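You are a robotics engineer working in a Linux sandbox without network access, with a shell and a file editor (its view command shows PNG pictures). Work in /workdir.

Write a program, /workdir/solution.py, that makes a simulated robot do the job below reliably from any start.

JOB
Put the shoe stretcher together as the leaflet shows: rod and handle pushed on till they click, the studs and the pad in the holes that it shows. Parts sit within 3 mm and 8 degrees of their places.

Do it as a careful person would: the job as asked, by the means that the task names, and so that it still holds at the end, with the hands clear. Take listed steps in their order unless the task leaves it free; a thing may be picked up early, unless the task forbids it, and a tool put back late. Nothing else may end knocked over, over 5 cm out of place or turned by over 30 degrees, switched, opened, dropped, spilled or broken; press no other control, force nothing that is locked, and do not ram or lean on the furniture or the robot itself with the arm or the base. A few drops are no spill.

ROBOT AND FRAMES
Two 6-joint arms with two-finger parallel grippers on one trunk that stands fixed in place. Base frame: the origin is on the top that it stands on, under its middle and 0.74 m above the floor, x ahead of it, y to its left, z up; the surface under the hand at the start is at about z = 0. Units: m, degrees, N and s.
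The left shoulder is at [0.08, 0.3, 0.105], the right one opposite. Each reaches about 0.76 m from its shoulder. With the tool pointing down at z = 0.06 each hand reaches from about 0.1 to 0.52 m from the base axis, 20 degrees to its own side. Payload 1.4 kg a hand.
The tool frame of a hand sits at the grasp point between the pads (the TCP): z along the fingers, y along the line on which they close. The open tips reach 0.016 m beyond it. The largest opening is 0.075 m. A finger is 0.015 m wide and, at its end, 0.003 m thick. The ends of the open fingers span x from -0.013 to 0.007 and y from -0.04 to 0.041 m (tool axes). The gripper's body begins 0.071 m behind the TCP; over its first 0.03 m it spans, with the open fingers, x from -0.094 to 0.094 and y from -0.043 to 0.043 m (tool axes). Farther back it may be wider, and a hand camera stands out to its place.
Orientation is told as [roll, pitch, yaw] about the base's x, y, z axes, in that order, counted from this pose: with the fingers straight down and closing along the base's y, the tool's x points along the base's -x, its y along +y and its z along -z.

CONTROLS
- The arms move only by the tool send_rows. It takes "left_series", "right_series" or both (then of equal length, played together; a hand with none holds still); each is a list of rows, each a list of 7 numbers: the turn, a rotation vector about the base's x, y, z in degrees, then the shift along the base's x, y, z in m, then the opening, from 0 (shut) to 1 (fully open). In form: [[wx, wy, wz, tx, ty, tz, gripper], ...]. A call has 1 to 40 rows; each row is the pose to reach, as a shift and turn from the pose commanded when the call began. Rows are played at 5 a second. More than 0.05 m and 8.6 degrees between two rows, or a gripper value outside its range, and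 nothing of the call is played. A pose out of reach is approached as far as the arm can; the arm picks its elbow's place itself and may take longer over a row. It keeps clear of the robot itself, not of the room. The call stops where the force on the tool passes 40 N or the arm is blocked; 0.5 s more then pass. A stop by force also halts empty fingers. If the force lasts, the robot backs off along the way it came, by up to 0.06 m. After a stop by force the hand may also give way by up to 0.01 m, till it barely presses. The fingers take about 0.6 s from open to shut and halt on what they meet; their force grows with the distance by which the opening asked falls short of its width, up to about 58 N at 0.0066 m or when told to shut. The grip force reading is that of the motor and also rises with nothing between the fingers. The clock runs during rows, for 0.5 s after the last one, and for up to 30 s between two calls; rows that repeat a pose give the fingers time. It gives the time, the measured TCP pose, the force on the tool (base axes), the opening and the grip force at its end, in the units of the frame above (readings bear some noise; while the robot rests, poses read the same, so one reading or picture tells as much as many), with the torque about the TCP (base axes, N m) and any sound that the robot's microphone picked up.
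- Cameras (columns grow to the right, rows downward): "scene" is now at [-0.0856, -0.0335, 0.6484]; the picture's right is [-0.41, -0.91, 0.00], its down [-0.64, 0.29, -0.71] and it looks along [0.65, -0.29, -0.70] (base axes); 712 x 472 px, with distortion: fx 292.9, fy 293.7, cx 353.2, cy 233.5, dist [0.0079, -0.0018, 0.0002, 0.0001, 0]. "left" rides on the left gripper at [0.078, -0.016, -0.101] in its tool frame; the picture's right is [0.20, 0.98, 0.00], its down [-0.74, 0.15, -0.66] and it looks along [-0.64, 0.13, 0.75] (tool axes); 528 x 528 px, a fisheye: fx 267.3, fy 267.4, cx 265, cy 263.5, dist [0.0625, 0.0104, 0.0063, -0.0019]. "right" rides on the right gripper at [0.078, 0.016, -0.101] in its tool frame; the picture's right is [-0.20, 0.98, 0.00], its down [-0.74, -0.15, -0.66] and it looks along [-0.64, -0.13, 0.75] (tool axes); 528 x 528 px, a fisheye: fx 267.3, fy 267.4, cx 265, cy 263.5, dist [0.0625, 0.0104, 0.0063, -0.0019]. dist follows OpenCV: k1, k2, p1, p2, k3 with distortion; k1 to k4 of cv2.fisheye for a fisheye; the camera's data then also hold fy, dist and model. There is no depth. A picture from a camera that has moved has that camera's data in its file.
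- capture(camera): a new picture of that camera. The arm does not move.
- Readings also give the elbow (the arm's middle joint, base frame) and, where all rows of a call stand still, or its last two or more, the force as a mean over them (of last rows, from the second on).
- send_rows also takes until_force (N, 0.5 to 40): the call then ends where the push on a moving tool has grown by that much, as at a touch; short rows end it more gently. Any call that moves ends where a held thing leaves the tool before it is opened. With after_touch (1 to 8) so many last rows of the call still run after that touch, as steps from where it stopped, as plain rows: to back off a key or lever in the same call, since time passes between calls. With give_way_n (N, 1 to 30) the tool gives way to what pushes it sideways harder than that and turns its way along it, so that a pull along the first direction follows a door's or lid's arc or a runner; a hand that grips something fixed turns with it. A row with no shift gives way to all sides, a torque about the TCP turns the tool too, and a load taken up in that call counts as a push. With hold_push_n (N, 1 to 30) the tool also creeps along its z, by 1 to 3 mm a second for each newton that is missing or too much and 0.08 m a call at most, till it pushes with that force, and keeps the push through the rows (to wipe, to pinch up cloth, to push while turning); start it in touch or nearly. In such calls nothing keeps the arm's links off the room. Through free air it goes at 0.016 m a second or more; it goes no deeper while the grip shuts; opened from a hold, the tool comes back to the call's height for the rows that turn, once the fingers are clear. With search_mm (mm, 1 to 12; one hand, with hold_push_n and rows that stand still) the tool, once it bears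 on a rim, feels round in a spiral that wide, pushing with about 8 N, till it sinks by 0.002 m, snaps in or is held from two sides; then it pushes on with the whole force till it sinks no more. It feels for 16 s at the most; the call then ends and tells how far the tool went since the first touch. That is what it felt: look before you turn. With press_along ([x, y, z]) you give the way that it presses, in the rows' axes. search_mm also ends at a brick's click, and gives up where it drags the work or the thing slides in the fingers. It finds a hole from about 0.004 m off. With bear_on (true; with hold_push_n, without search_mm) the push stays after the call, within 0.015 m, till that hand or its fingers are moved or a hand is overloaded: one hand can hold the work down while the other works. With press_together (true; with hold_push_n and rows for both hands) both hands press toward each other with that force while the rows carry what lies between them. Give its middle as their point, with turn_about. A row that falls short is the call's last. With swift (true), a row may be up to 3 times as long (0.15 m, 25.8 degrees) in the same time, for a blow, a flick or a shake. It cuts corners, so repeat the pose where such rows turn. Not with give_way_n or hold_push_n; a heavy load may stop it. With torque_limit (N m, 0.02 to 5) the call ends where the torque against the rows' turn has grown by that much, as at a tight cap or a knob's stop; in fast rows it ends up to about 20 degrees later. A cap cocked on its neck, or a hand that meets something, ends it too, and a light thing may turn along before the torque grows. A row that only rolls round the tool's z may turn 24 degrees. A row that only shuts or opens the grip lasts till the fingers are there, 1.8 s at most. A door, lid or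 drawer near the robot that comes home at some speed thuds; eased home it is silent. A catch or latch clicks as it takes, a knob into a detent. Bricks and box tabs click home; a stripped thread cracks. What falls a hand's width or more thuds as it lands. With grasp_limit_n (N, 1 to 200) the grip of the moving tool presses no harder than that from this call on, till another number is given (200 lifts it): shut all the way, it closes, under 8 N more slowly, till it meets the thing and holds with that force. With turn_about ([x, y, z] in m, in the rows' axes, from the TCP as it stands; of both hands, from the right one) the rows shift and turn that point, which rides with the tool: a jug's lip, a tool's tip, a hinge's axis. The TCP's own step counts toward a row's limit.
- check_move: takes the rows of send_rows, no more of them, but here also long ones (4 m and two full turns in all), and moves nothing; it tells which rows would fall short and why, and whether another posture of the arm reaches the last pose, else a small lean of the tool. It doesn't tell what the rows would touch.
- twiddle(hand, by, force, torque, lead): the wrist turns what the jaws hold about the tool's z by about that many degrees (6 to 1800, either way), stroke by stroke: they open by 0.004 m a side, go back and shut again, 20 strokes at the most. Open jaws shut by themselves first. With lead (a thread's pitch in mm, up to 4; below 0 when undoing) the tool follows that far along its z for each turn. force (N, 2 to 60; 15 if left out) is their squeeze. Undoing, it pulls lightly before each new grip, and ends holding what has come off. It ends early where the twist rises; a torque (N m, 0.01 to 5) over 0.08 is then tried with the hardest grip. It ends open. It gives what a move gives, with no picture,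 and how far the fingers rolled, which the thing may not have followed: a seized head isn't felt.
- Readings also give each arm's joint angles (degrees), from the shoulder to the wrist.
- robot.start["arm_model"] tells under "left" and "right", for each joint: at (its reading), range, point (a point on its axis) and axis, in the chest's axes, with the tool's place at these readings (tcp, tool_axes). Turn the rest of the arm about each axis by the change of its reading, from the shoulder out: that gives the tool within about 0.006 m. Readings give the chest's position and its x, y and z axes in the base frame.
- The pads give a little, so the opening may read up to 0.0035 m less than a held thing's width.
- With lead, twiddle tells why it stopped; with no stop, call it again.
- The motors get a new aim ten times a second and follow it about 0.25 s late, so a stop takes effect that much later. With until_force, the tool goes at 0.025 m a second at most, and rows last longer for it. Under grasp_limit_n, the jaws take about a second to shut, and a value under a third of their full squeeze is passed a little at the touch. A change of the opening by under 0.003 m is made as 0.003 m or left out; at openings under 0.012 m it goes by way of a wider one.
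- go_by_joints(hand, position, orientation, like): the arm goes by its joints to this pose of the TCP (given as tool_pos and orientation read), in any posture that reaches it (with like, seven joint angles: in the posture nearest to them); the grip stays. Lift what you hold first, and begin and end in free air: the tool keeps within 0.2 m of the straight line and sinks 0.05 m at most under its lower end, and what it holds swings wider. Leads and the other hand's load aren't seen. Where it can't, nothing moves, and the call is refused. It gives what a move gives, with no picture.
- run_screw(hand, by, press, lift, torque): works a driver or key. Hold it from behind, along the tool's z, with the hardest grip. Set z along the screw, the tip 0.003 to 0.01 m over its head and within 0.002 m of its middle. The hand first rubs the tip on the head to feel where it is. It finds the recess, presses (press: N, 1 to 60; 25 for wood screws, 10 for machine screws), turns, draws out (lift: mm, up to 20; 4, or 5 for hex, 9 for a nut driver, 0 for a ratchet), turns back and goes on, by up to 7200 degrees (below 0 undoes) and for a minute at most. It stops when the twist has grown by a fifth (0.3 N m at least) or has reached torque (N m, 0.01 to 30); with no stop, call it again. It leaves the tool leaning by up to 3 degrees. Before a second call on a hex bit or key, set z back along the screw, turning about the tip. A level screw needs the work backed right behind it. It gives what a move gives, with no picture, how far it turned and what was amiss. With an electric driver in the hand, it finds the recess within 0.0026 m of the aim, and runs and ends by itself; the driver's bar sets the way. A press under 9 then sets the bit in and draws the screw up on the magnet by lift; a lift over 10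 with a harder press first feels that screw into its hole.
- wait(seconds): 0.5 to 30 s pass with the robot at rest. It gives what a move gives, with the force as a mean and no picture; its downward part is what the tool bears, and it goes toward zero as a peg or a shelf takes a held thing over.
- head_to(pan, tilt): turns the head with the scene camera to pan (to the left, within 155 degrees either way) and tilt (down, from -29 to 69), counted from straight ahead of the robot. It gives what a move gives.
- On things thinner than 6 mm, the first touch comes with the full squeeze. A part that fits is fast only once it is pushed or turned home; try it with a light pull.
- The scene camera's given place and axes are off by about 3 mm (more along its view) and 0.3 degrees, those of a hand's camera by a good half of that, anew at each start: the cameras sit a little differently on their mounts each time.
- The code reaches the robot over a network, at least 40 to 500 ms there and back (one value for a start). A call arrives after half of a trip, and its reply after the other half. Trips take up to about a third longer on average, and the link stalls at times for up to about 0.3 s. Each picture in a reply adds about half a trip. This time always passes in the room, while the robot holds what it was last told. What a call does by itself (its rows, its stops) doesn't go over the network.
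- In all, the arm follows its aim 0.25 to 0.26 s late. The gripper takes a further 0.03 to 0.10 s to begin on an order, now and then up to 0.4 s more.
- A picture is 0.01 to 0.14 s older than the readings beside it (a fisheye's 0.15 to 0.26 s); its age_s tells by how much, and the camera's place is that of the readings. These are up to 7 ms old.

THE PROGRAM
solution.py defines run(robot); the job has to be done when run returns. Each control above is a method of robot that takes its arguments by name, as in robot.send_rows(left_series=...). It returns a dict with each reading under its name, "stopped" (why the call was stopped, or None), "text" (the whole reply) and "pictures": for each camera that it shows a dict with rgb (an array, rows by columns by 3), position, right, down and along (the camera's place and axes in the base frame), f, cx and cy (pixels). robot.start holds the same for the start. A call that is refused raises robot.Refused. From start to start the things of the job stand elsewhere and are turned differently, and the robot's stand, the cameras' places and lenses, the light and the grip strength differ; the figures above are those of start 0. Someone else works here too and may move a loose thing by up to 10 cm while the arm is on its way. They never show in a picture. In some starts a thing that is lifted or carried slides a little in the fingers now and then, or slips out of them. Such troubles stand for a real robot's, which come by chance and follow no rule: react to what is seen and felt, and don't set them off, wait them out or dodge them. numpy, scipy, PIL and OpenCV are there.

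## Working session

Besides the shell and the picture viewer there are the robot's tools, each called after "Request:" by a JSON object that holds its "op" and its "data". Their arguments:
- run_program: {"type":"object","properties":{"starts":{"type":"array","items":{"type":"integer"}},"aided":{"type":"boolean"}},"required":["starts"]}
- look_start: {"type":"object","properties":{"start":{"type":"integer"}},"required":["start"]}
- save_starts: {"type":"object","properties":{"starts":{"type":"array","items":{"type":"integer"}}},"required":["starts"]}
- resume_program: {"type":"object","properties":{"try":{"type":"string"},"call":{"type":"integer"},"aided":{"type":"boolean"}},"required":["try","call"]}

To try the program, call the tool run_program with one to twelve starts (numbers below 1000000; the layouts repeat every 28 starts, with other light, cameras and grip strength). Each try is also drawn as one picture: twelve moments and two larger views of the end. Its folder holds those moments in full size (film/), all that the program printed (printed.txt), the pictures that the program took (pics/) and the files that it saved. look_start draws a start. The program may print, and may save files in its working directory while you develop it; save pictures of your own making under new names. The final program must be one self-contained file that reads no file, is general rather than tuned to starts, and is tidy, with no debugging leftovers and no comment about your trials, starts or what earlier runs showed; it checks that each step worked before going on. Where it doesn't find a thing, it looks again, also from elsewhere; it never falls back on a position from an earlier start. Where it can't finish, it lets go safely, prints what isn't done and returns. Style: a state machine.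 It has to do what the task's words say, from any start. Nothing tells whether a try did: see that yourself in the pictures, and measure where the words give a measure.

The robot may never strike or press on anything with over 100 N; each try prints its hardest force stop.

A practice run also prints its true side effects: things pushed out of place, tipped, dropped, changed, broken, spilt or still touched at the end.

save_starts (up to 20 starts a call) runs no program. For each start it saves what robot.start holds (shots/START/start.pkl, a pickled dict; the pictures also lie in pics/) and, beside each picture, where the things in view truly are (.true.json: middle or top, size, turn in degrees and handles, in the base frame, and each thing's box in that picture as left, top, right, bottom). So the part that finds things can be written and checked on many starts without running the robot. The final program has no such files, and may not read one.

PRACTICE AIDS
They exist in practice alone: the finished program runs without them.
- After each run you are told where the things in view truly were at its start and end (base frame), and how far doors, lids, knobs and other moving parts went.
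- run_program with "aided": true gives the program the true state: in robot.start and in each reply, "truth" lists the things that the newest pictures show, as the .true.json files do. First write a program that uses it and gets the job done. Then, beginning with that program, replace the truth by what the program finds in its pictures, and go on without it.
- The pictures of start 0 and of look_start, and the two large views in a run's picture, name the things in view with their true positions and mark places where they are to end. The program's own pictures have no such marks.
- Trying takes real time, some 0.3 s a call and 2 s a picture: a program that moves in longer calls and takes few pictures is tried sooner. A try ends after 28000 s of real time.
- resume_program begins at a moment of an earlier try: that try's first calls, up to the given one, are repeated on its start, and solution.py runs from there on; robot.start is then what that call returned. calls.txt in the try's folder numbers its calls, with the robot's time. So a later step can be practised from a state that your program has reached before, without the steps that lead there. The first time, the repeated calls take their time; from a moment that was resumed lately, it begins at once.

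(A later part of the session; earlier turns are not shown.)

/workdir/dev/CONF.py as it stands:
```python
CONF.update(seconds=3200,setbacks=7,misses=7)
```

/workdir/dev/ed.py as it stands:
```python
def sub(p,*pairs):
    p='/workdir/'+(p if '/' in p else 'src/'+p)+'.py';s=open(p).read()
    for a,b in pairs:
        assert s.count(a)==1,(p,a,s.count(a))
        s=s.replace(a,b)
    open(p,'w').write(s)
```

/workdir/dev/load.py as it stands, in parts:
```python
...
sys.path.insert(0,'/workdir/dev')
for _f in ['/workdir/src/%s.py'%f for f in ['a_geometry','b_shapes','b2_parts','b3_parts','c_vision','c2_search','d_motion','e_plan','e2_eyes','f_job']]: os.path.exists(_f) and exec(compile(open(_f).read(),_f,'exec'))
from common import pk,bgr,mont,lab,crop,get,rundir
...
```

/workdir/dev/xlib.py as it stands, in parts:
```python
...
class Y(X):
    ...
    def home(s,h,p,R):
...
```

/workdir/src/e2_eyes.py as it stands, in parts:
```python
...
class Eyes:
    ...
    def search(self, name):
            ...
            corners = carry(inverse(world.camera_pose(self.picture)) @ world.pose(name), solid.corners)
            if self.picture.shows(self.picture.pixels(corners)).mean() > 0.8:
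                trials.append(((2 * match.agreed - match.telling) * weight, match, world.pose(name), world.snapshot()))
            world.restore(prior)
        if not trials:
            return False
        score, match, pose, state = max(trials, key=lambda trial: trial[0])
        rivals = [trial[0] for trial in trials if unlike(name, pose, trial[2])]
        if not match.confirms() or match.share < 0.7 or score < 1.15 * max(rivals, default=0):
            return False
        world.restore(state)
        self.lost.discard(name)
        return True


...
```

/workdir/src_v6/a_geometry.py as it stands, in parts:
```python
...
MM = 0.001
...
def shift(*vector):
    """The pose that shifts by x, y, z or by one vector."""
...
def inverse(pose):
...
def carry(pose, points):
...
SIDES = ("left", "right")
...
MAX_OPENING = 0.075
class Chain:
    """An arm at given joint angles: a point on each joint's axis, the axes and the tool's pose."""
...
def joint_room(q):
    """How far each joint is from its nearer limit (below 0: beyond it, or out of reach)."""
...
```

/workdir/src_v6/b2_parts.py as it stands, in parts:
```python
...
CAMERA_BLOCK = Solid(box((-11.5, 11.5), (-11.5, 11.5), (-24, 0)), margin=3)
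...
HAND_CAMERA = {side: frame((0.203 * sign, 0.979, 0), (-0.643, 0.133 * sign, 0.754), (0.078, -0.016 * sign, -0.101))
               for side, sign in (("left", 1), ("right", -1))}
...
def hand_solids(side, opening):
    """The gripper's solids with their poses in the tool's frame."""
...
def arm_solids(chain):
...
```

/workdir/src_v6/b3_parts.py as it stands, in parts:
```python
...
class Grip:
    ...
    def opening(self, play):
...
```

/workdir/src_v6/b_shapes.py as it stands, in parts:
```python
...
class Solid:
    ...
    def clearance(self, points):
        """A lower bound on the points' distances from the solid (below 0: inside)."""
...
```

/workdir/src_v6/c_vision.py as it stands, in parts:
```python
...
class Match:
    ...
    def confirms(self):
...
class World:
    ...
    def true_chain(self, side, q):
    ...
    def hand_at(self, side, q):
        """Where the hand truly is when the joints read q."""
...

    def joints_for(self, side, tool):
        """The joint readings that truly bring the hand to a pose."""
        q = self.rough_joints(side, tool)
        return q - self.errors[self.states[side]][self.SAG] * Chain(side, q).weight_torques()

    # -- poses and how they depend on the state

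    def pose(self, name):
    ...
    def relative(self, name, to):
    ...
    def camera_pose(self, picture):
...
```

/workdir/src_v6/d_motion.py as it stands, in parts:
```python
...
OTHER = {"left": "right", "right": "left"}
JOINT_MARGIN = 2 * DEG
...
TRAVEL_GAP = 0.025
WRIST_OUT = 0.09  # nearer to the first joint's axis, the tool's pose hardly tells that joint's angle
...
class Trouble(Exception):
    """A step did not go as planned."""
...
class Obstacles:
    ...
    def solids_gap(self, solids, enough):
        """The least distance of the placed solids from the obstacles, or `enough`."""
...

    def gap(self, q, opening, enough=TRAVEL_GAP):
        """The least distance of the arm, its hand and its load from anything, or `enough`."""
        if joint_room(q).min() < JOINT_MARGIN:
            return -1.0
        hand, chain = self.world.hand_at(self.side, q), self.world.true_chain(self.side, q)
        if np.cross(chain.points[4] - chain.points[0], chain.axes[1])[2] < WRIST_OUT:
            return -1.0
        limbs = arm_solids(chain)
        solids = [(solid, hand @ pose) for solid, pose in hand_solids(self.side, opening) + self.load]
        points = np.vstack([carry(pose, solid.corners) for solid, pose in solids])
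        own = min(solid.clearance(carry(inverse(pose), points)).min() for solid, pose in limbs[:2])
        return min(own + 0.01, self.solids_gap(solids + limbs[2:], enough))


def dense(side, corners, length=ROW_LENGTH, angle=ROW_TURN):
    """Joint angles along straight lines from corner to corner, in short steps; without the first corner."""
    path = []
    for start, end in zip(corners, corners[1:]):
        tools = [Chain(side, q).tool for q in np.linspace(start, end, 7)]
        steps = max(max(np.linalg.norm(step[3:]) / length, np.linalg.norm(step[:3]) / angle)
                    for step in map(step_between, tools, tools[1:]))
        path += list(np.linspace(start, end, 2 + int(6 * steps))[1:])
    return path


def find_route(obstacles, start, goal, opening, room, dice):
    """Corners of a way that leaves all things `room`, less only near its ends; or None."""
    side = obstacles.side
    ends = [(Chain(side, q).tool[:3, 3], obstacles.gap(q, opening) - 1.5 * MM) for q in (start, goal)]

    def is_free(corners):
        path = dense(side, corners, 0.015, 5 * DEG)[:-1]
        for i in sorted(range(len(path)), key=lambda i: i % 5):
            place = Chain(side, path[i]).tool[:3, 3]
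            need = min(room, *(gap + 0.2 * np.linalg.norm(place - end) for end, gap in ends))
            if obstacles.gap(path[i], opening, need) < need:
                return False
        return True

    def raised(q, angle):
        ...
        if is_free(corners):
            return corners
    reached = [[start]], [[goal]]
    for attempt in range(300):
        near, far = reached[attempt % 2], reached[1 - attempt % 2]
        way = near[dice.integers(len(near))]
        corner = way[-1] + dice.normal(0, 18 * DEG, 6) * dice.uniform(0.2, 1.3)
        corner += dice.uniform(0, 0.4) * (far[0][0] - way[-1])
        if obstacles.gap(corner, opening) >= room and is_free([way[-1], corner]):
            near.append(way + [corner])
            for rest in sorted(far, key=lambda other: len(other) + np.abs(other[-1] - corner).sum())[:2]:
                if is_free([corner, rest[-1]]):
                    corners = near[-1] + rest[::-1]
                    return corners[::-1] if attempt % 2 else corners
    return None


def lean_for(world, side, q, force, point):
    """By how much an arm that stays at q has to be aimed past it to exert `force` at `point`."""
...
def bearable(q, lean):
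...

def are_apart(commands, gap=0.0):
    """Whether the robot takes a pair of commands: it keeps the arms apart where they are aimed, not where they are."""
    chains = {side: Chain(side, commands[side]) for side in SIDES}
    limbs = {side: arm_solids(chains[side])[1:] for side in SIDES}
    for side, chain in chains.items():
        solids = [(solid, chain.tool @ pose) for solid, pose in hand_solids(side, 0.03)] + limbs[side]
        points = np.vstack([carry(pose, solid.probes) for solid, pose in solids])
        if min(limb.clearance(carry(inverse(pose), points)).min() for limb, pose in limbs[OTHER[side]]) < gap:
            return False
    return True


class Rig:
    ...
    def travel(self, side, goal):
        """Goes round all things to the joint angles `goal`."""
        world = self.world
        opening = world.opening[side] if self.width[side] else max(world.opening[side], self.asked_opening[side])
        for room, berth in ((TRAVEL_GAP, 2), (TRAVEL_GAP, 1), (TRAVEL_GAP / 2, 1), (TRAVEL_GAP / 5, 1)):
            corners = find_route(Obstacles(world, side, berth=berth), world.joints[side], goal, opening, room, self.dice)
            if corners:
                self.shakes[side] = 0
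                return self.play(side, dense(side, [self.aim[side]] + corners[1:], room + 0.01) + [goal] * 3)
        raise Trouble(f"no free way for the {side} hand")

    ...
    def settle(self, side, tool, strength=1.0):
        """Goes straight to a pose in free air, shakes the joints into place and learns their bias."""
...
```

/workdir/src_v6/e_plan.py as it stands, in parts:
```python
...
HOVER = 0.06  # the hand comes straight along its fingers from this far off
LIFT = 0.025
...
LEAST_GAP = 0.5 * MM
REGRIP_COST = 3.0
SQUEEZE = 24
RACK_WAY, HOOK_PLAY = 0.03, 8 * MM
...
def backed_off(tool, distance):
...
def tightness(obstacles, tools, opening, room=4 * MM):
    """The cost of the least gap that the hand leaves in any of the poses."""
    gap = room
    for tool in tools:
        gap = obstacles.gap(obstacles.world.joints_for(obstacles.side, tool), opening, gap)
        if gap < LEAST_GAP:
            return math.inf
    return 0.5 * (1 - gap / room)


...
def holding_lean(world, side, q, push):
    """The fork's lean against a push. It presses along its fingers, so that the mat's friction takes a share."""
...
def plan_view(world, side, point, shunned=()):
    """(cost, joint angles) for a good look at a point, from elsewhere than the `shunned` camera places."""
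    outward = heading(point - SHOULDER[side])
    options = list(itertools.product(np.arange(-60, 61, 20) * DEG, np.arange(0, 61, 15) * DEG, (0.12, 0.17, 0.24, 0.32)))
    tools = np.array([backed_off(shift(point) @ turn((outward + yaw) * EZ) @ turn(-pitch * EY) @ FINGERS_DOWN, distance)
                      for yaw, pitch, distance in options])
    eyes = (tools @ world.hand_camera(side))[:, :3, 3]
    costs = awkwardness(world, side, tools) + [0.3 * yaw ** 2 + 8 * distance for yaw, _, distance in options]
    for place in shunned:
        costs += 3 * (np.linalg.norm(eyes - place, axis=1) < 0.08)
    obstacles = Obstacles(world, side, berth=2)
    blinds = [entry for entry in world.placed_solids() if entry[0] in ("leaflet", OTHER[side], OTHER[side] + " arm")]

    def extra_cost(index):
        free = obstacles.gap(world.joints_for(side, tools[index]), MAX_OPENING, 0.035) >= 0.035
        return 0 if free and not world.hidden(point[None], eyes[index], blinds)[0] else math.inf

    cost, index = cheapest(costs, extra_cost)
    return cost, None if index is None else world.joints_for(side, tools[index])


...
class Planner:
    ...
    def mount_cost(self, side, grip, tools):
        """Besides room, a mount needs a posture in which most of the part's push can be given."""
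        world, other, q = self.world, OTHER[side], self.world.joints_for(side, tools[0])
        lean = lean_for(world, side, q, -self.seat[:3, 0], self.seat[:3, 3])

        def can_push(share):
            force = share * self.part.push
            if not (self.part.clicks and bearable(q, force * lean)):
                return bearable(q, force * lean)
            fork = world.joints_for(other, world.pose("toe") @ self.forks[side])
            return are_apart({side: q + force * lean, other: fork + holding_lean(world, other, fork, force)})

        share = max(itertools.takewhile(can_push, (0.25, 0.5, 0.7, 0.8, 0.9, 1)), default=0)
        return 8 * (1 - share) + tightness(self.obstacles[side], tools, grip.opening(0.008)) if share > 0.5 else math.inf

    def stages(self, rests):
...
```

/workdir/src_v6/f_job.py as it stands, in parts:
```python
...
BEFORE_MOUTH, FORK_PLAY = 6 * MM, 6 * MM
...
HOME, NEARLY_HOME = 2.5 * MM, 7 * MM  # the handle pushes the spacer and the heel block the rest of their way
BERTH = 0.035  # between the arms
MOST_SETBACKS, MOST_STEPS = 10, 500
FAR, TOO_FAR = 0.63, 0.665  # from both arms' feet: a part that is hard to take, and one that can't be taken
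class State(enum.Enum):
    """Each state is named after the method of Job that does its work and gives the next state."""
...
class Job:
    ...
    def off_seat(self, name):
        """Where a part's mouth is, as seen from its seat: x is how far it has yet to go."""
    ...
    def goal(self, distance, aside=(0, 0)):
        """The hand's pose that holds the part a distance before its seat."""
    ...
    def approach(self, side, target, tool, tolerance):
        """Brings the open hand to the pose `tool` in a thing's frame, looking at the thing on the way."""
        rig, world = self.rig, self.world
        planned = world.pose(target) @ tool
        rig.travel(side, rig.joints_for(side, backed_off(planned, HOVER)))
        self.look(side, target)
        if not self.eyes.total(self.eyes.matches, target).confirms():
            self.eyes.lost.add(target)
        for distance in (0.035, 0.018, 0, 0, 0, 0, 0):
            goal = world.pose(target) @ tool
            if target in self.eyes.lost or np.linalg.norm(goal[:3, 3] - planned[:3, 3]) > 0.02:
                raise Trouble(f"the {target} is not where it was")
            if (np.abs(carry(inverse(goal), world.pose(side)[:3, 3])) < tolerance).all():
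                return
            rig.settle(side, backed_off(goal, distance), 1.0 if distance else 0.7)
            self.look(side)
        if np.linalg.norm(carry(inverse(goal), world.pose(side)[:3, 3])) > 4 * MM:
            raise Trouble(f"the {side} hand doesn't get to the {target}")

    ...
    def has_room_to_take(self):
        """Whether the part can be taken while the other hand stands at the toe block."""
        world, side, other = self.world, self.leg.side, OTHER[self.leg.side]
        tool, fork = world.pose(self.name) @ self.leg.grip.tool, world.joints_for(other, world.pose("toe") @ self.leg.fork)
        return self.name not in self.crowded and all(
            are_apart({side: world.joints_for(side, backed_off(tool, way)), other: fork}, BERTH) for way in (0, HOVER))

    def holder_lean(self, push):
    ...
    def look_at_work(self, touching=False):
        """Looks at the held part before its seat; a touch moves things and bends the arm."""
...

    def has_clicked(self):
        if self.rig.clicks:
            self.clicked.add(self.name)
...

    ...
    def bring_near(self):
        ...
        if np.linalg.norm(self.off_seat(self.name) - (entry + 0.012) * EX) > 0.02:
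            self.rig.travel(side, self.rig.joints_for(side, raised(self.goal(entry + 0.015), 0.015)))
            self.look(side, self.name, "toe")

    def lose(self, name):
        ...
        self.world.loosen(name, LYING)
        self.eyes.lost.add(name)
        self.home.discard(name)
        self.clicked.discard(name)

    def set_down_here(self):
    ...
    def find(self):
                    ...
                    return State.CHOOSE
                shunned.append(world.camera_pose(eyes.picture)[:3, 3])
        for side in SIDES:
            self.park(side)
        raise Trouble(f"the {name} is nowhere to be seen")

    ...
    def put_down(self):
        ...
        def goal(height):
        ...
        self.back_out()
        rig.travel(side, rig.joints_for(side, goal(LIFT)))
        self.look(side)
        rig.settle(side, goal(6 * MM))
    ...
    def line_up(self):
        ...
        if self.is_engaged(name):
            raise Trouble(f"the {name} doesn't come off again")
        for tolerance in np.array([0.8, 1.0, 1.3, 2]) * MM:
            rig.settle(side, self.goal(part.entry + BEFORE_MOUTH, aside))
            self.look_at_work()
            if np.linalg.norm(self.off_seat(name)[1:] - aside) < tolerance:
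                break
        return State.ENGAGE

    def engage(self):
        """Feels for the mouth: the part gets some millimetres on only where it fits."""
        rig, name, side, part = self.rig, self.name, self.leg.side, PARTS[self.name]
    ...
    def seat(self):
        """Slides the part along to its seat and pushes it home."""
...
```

View /workdir/v/a.png

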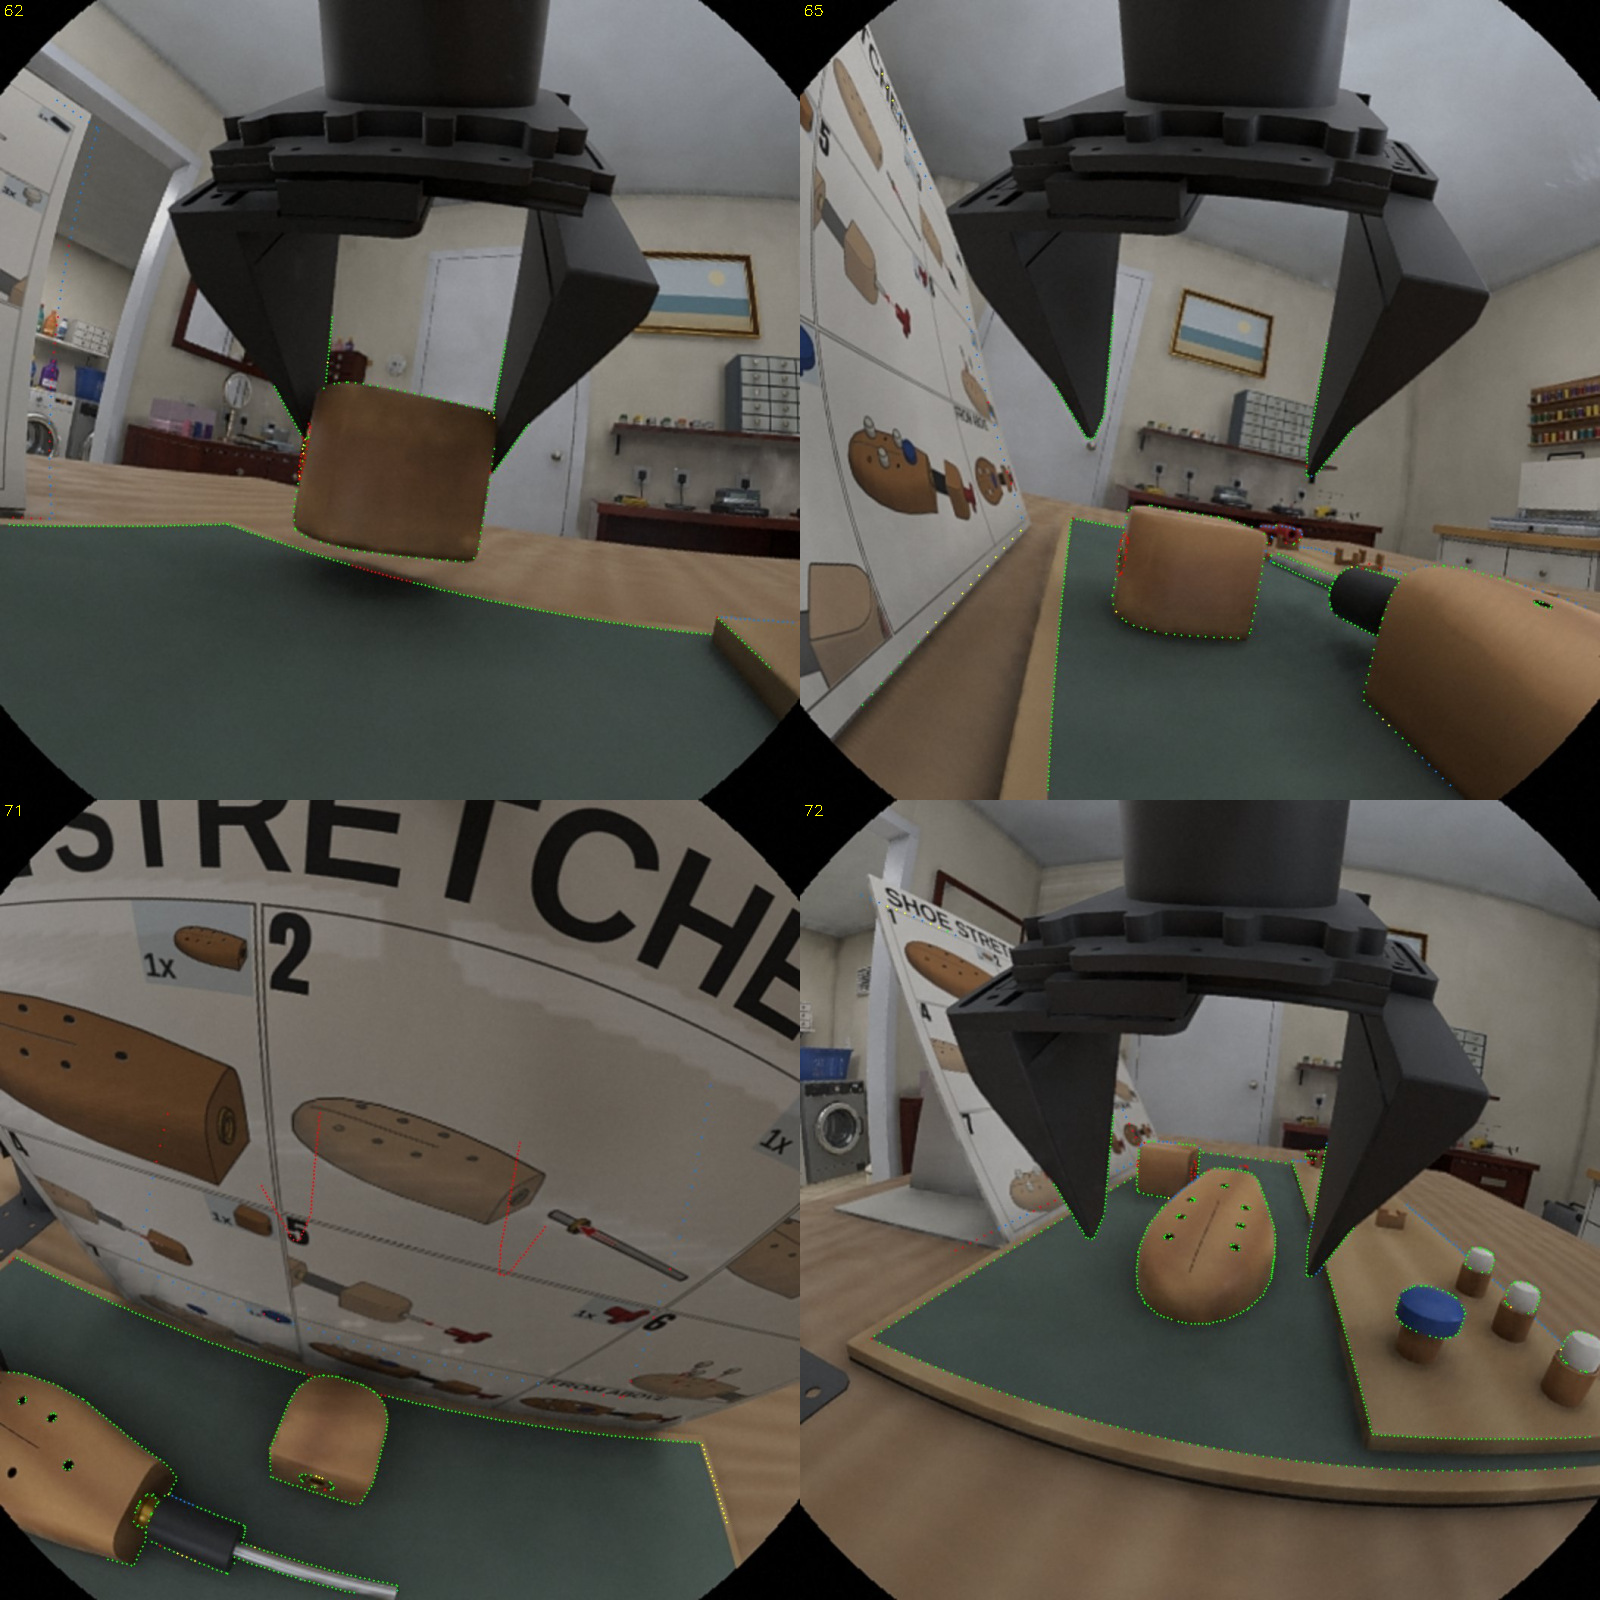

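```bash
cd /workdir && python3 - <<'E'
exec(open('/workdir/dev/ed.py').read())
sub('d_motion',
('''    def gap(self, q, opening, enough=TRAVEL_GAP):
        """The least distance of the arm, its hand and its load from anything, or `enough`."""
        if joint_room(q).min() < JOINT_MARGIN:
            return -1.0
        hand, chain = self.world.hand_at(self.side, q), self.world.true_chain(self.side, q)
        if np.cross(chain.points[4] - chain.points[0], chain.axes[1])[2] < WRIST_OUT:
            return -1.0
        limbs = arm_solids(chain)
''','''    def gap(self, q, opening, enough=TRAVEL_GAP):
        """The least distance of the arm, its hand and its load from anything, or `enough`."""
        hand, limbs = self.world.hand_at(self.side, q), arm_solids(self.world.true_chain(self.side, q))
'''),
('''def dense(side,''','''def wrist_out(side, q):
    chain = Chain(side, q)
    return np.cross(chain.points[4] - chain.points[0], chain.axes[1])[2]


def is_sound(side, q):
    """Whether a posture is one to plan with."""
    return joint_room(q).min() >= JOINT_MARGIN and wrist_out(side, q) >= WRIST_OUT


def dense(side,'''),
('''    ends = [(Chain(side, q).tool[:3, 3], obstacles.gap(q, opening) - 1.5 * MM) for q in (start, goal)]
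''','''    ends = [(Chain(side, q).tool[:3, 3], obstacles.gap(q, opening) - 1.5 * MM) for q in (start, goal)]
    least_out = min(WRIST_OUT, *(wrist_out(side, q) - 2 * MM for q in (start, goal)))
'''),
('''            place = Chain(side, path[i]).tool[:3, 3]
            need = min(room, *(gap + 0.2 * np.linalg.norm(place - end) for end, gap in ends))
            if obstacles.gap(path[i], opening, need) < need:
''','''            ways = [(np.linalg.norm(Chain(side, path[i]).tool[:3, 3] - end), gap) for end, gap in ends]
            need = min(room, *(0.2 * way + (gap if way < 0.03 else max(gap, -4 * MM)) for way, gap in ways))
            if wrist_out(side, path[i]) < least_out or obstacles.gap(path[i], opening, need) < need:
'''),
('''        if obstacles.gap(corner, opening) >= room and is_free([way[-1], corner]):''',
 '''        if is_sound(side, corner) and obstacles.gap(corner, opening) >= room and is_free([way[-1], corner]):'''),
('''def are_apart(commands, gap=0.0):
    """Whether the robot takes a pair of commands: it keeps the arms apart where they are aimed, not where they are."""
    chains = {side: Chain(side, commands[side]) for side in SIDES}
    limbs = {side: arm_solids(chains[side])[1:] for side in SIDES}
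    for side, chain in chains.items():
        solids = [(solid, chain.tool @ pose) for solid, pose in hand_solids(side, 0.03)] + limbs[side]
        points = np.vstack([carry(pose, solid.probes) for solid, pose in solids])
        if min(limb.clearance(carry(inverse(pose), points)).min() for limb, pose in limbs[OTHER[side]]) < gap:
            return False
    return True
''','''def arms_gap(commands):
    """The least distance of the arms at a pair of commands: the robot keeps them apart where they are aimed."""
    chains = {side: Chain(side, commands[side]) for side in SIDES}
    limbs = {side: arm_solids(chains[side])[1:] for side in SIDES}
    gaps = []
    for side, chain in chains.items():
        solids = [(solid, chain.tool @ pose) for solid, pose in hand_solids(side, 0.03)] + limbs[side]
        points = np.vstack([carry(pose, solid.probes) for solid, pose in solids])
        gaps += [limb.clearance(carry(inverse(pose), points)).min() for limb, pose in limbs[OTHER[side]]]
    return min(gaps)
'''),
('''    def joints_for(self, side, tool):
        q = self.world.joints_for(side, tool)
        if joint_room(q).min() < JOINT_MARGIN / 2:
            raise Trouble(f"the {side} hand can't reach its goal")
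        return q
''','''    def joints_for(self, side, *tools):
        """The joint angles for the first of some poses that is within reach."""
        for tool in tools:
            q = self.world.joints_for(side, tool)
            if joint_room(q).min() >= (JOINT_MARGIN / 2 if tool is tools[-1] else JOINT_MARGIN):
                return q
        raise Trouble(f"the {side} hand can't reach its goal")
'''),
('''((TRAVEL_GAP, 2), (TRAVEL_GAP, 1), (TRAVEL_GAP / 2, 1), (TRAVEL_GAP / 5, 1))''',
 '''((TRAVEL_GAP, 2), (TRAVEL_GAP / 2, 3.5), (TRAVEL_GAP / 2, 2), (TRAVEL_GAP / 5, 4), (TRAVEL_GAP / 5, 1))'''),
)
sub('e_plan',
('''        gap = obstacles.gap(obstacles.world.joints_for(obstacles.side, tool), opening, gap)
        if gap < LEAST_GAP:
''','''        q = obstacles.world.joints_for(obstacles.side, tool)
        gap = obstacles.gap(q, opening, gap) if is_sound(obstacles.side, q) else 0
        if gap < LEAST_GAP:
'''),
('''        free = obstacles.gap(world.joints_for(side, tools[index]), MAX_OPENING, 0.035) >= 0.035
''','''        q = world.joints_for(side, tools[index])
        free = is_sound(side, q) and obstacles.gap(q, MAX_OPENING, 0.035) >= 0.035
'''),
('''    for place in shunned:
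''','''    costs += 3 * np.maximum(0.4 - (eyes - point)[:, 2] / np.linalg.norm(eyes - point, axis=1), 0)
    for place in shunned:
'''),
('''REGRIP_COST = 3.0
''','''CAMERA_ROOM = 0.012  # a part that slips in the fingers takes the camera far off its planned way
BERTH = 0.035  # the robot lets its arms come about so near to each other
REGRIP_COST = 3.0
'''),
('''        """Besides room, a mount needs a posture in which most of the part's push can be given."""
        world, other, q = self.world, OTHER[side], self.world.joints_for(side, tools[0])
        lean = lean_for(world, side, q, -self.seat[:3, 0], self.seat[:3, 3])

        def can_push(share):
            force = share * self.part.push
            if not (self.part.clicks and bearable(q, force * lean)):
                return bearable(q, force * lean)
            fork = world.joints_for(other, world.pose("toe") @ self.forks[side])
            return are_apart({side: q + force * lean, other: fork + holding_lean(world, other, fork, force)})

        share = max(itertools.takewhile(can_push, (0.25, 0.5, 0.7, 0.8, 0.9, 1)), default=0)
        return 8 * (1 - share) + tightness(self.obstacles[side], tools, grip.opening(0.008)) if share > 0.5 else math.inf
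''','''        """Besides room, a mount needs reach to spare and a posture in which most of the part's push can be given."""
        world, other, obstacles = self.world, OTHER[side], self.obstacles[side]
        cost = tightness(obstacles, tools, grip.opening(0.008))
        if math.isinf(cost):
            return cost
        postures = [world.joints_for(side, tool) for tool in tools]
        q, lean = postures[0], lean_for(world, side, postures[0], -self.seat[:3, 0], self.seat[:3, 3])
        fork = world.joints_for(other, world.pose("toe") @ self.forks[side]) if self.part.on_rod else None

        def can_push(share):
            force = share * self.part.push
            if not (self.part.clicks and bearable(q, force * lean)):
                return bearable(q, force * lean)
            return arms_gap({side: q + force * lean, other: fork + holding_lean(world, other, fork, force)}) > 0

        share = max(itertools.takewhile(can_push, (0.25, 0.5, 0.7, 0.8, 0.9, 1)), default=0)
        cameras = [(CAMERA_BLOCK, tool @ HAND_CAMERA[side]) for tool in tools[:2]]
        cost += 8 * (1 - share) + 1.5 * (1 - obstacles.solids_gap(cameras, CAMERA_ROOM) / CAMERA_ROOM)
        cost += 1.5 * (not is_sound(side, world.joints_for(side, raised(shift(0.01 * self.seat[:3, 0]) @ tools[1], 0.015))))
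        if self.part.on_rod:
            cost += 4 * max(BERTH + 0.01 - min(arms_gap({side: q, other: fork}) for q in postures), 0) / 0.01
        return cost if share > 0.5 else math.inf
'''))
sub('f_job',
('BERTH = 0.035  # between the arms\n',''),
('''        return self.name not in self.crowded and all(
            are_apart({side: world.joints_for(side, backed_off(tool, way)), other: fork}, BERTH) for way in (0, HOVER))
''','''        return self.name not in self.crowded and all(
            arms_gap({side: world.joints_for(side, backed_off(tool, way)), other: fork}) > BERTH + 0.01 for way in (0, HOVER))
'''),
('''            self.rig.travel(side, self.rig.joints_for(side, raised(self.goal(entry + 0.015), 0.015)))
''','''            tools = [raised(self.goal(entry + way * MM), height * MM) for way, height in ((15, 15), (14, 10), (12, 6))]
            self.rig.travel(side, self.rig.joints_for(side, *tools))
'''),
('''        rig.travel(side, rig.joints_for(side, backed_off(planned, HOVER)))
''','''        rig.travel(side, rig.joints_for(side, backed_off(planned, HOVER), backed_off(planned, 0.045)))
'''),
('''        rig.travel(side, rig.joints_for(side, goal(LIFT)))
''','''        rig.travel(side, rig.joints_for(side, goal(LIFT), goal(0.015)))
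'''),
('''        self.eyes.lost.add(name)
        self.home.discard(name)
''','''        self.eyes.lost.add(name)
        self.eyes.tumbled.add(name)
        self.home.discard(name)
'''),
('''                shunned.append(world.camera_pose(eyes.picture)[:3, 3])
        for side''','''                shunned.append(world.camera_pose(eyes.picture)[:3, 3])
                if len(shunned) > 2:
                    eyes.tumbled.add(name)
        for side'''),
('''            raise Trouble(f"the {name} doesn't come off again")
        for tolerance in np.array([0.8, 1.0, 1.3, 2]) * MM:
            rig.settle(side, self.goal(part.entry + BEFORE_MOUTH, aside))
            self.look_at_work()
            if np.linalg.norm(self.off_seat(name)[1:] - aside) < tolerance:
                break
        return State.ENGAGE
''','''            raise Trouble(f"the {name} doesn't come off again")
        for tolerance in np.array([0.8, 1.0, 1.3, 2, 3]) * MM:
            if self.has_slipped():
                return State.PLAN
            rig.settle(side, self.goal(part.entry + BEFORE_MOUTH, aside))
            self.look_at_work()
            if np.linalg.norm(self.off_seat(name)[1:] - aside) < tolerance:
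                return State.ENGAGE
        raise Trouble(f"something keeps the {name} from being lined up")
'''),
('''    def has_clicked(self):''','''    def has_slipped(self):
        """Whether the hand is so far off its planned place on the part that it has to be planned anew."""
        tool, planned = self.world.relative(self.leg.side, self.name), self.leg.grip.tool
        corners = [(0, 0, 0), HAND_CAMERA[self.leg.side][:3, 3]]
        return (np.linalg.norm(carry(tool, corners) - carry(planned, corners), axis=1) > [4 * MM, 7 * MM]).any()

    def has_clicked(self):'''),
)
sub('e2_eyes',
('''        if not match.confirms() or match.share < 0.7 or score''','''        if name in ("toe", "heel") and match.telling < 45:
            return False
        if not match.confirms() or match.share < 0.7 or score'''))
E
grep -n 'are_apart\|\.gap(' src/*.py dev/hooks.py | cut -c1-150
```

```text
src/d_motion.py:90:    ends = [(Chain(side, q).tool[:3, 3], obstacles.gap(q, opening) - 1.5 * MM) for q in (start, goal)]
src/d_motion.py:98:            if wrist_out(side, path[i]) < least_out or obstacles.gap(path[i], opening, need) < need:
src/d_motion.py:117:        if is_sound(side, corner) and obstacles.gap(corner, opening) >= room and is_free([way[-1], corner]):
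src/e_plan.py:41:        gap = obstacles.gap(q, opening, gap) if is_sound(obstacles.side, q) else 0
src/e_plan.py:101:        free = is_sound(side, q) and obstacles.gap(q, MAX_OPENING, 0.035) >= 0.035
src/f_job.py:595:                if Obstacles(world, side).gap(world.joints[side], world.opening[side], 0.01) < 0.01:
```

```bash
cd /workdir && wc -l src/*.py && cat dev/CONF.py && cat dev/build.py && cat dev/ck.py
```

```text
   196 src/a_geometry.py
   113 src/b2_parts.py
    95 src/b3_parts.py
    75 src/b_shapes.py
   101 src/c2_search.py
   473 src/c_vision.py
   298 src/d_motion.py
   177 src/e2_eyes.py
   315 src/e_plan.py
   668 src/f_job.py
  2511 total
CONF.update(seconds=3200,setbacks=7,misses=7)
import sys,glob
ORDER=['a_geometry','b_shapes','b2_parts','b3_parts','c_vision','c2_search','d_motion','e_plan','e2_eyes','f_job']
text=''.join(open('/workdir/src/%s.py'%f).read() for f in ORDER)
for extra in sys.argv[1:]:
    text+='\n\n'+open('/workdir/dev/'+extra+'.py').read()
open('/workdir/solution.py','w').write(text)
compile(text,'solution.py','exec')
print(len(text.splitlines()),'lines')
exec(open('/workdir/dev/load.py').read())
exec(open('/workdir/dev/hooks.py').read())
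class Dummy:
    start={};Refused=Exception
def job_at(run,name):
    f=sorted(glob.glob(rundir(run)+'/ck%s*.pkl'%name))[-1]
    return restored(Dummy(),f)
```

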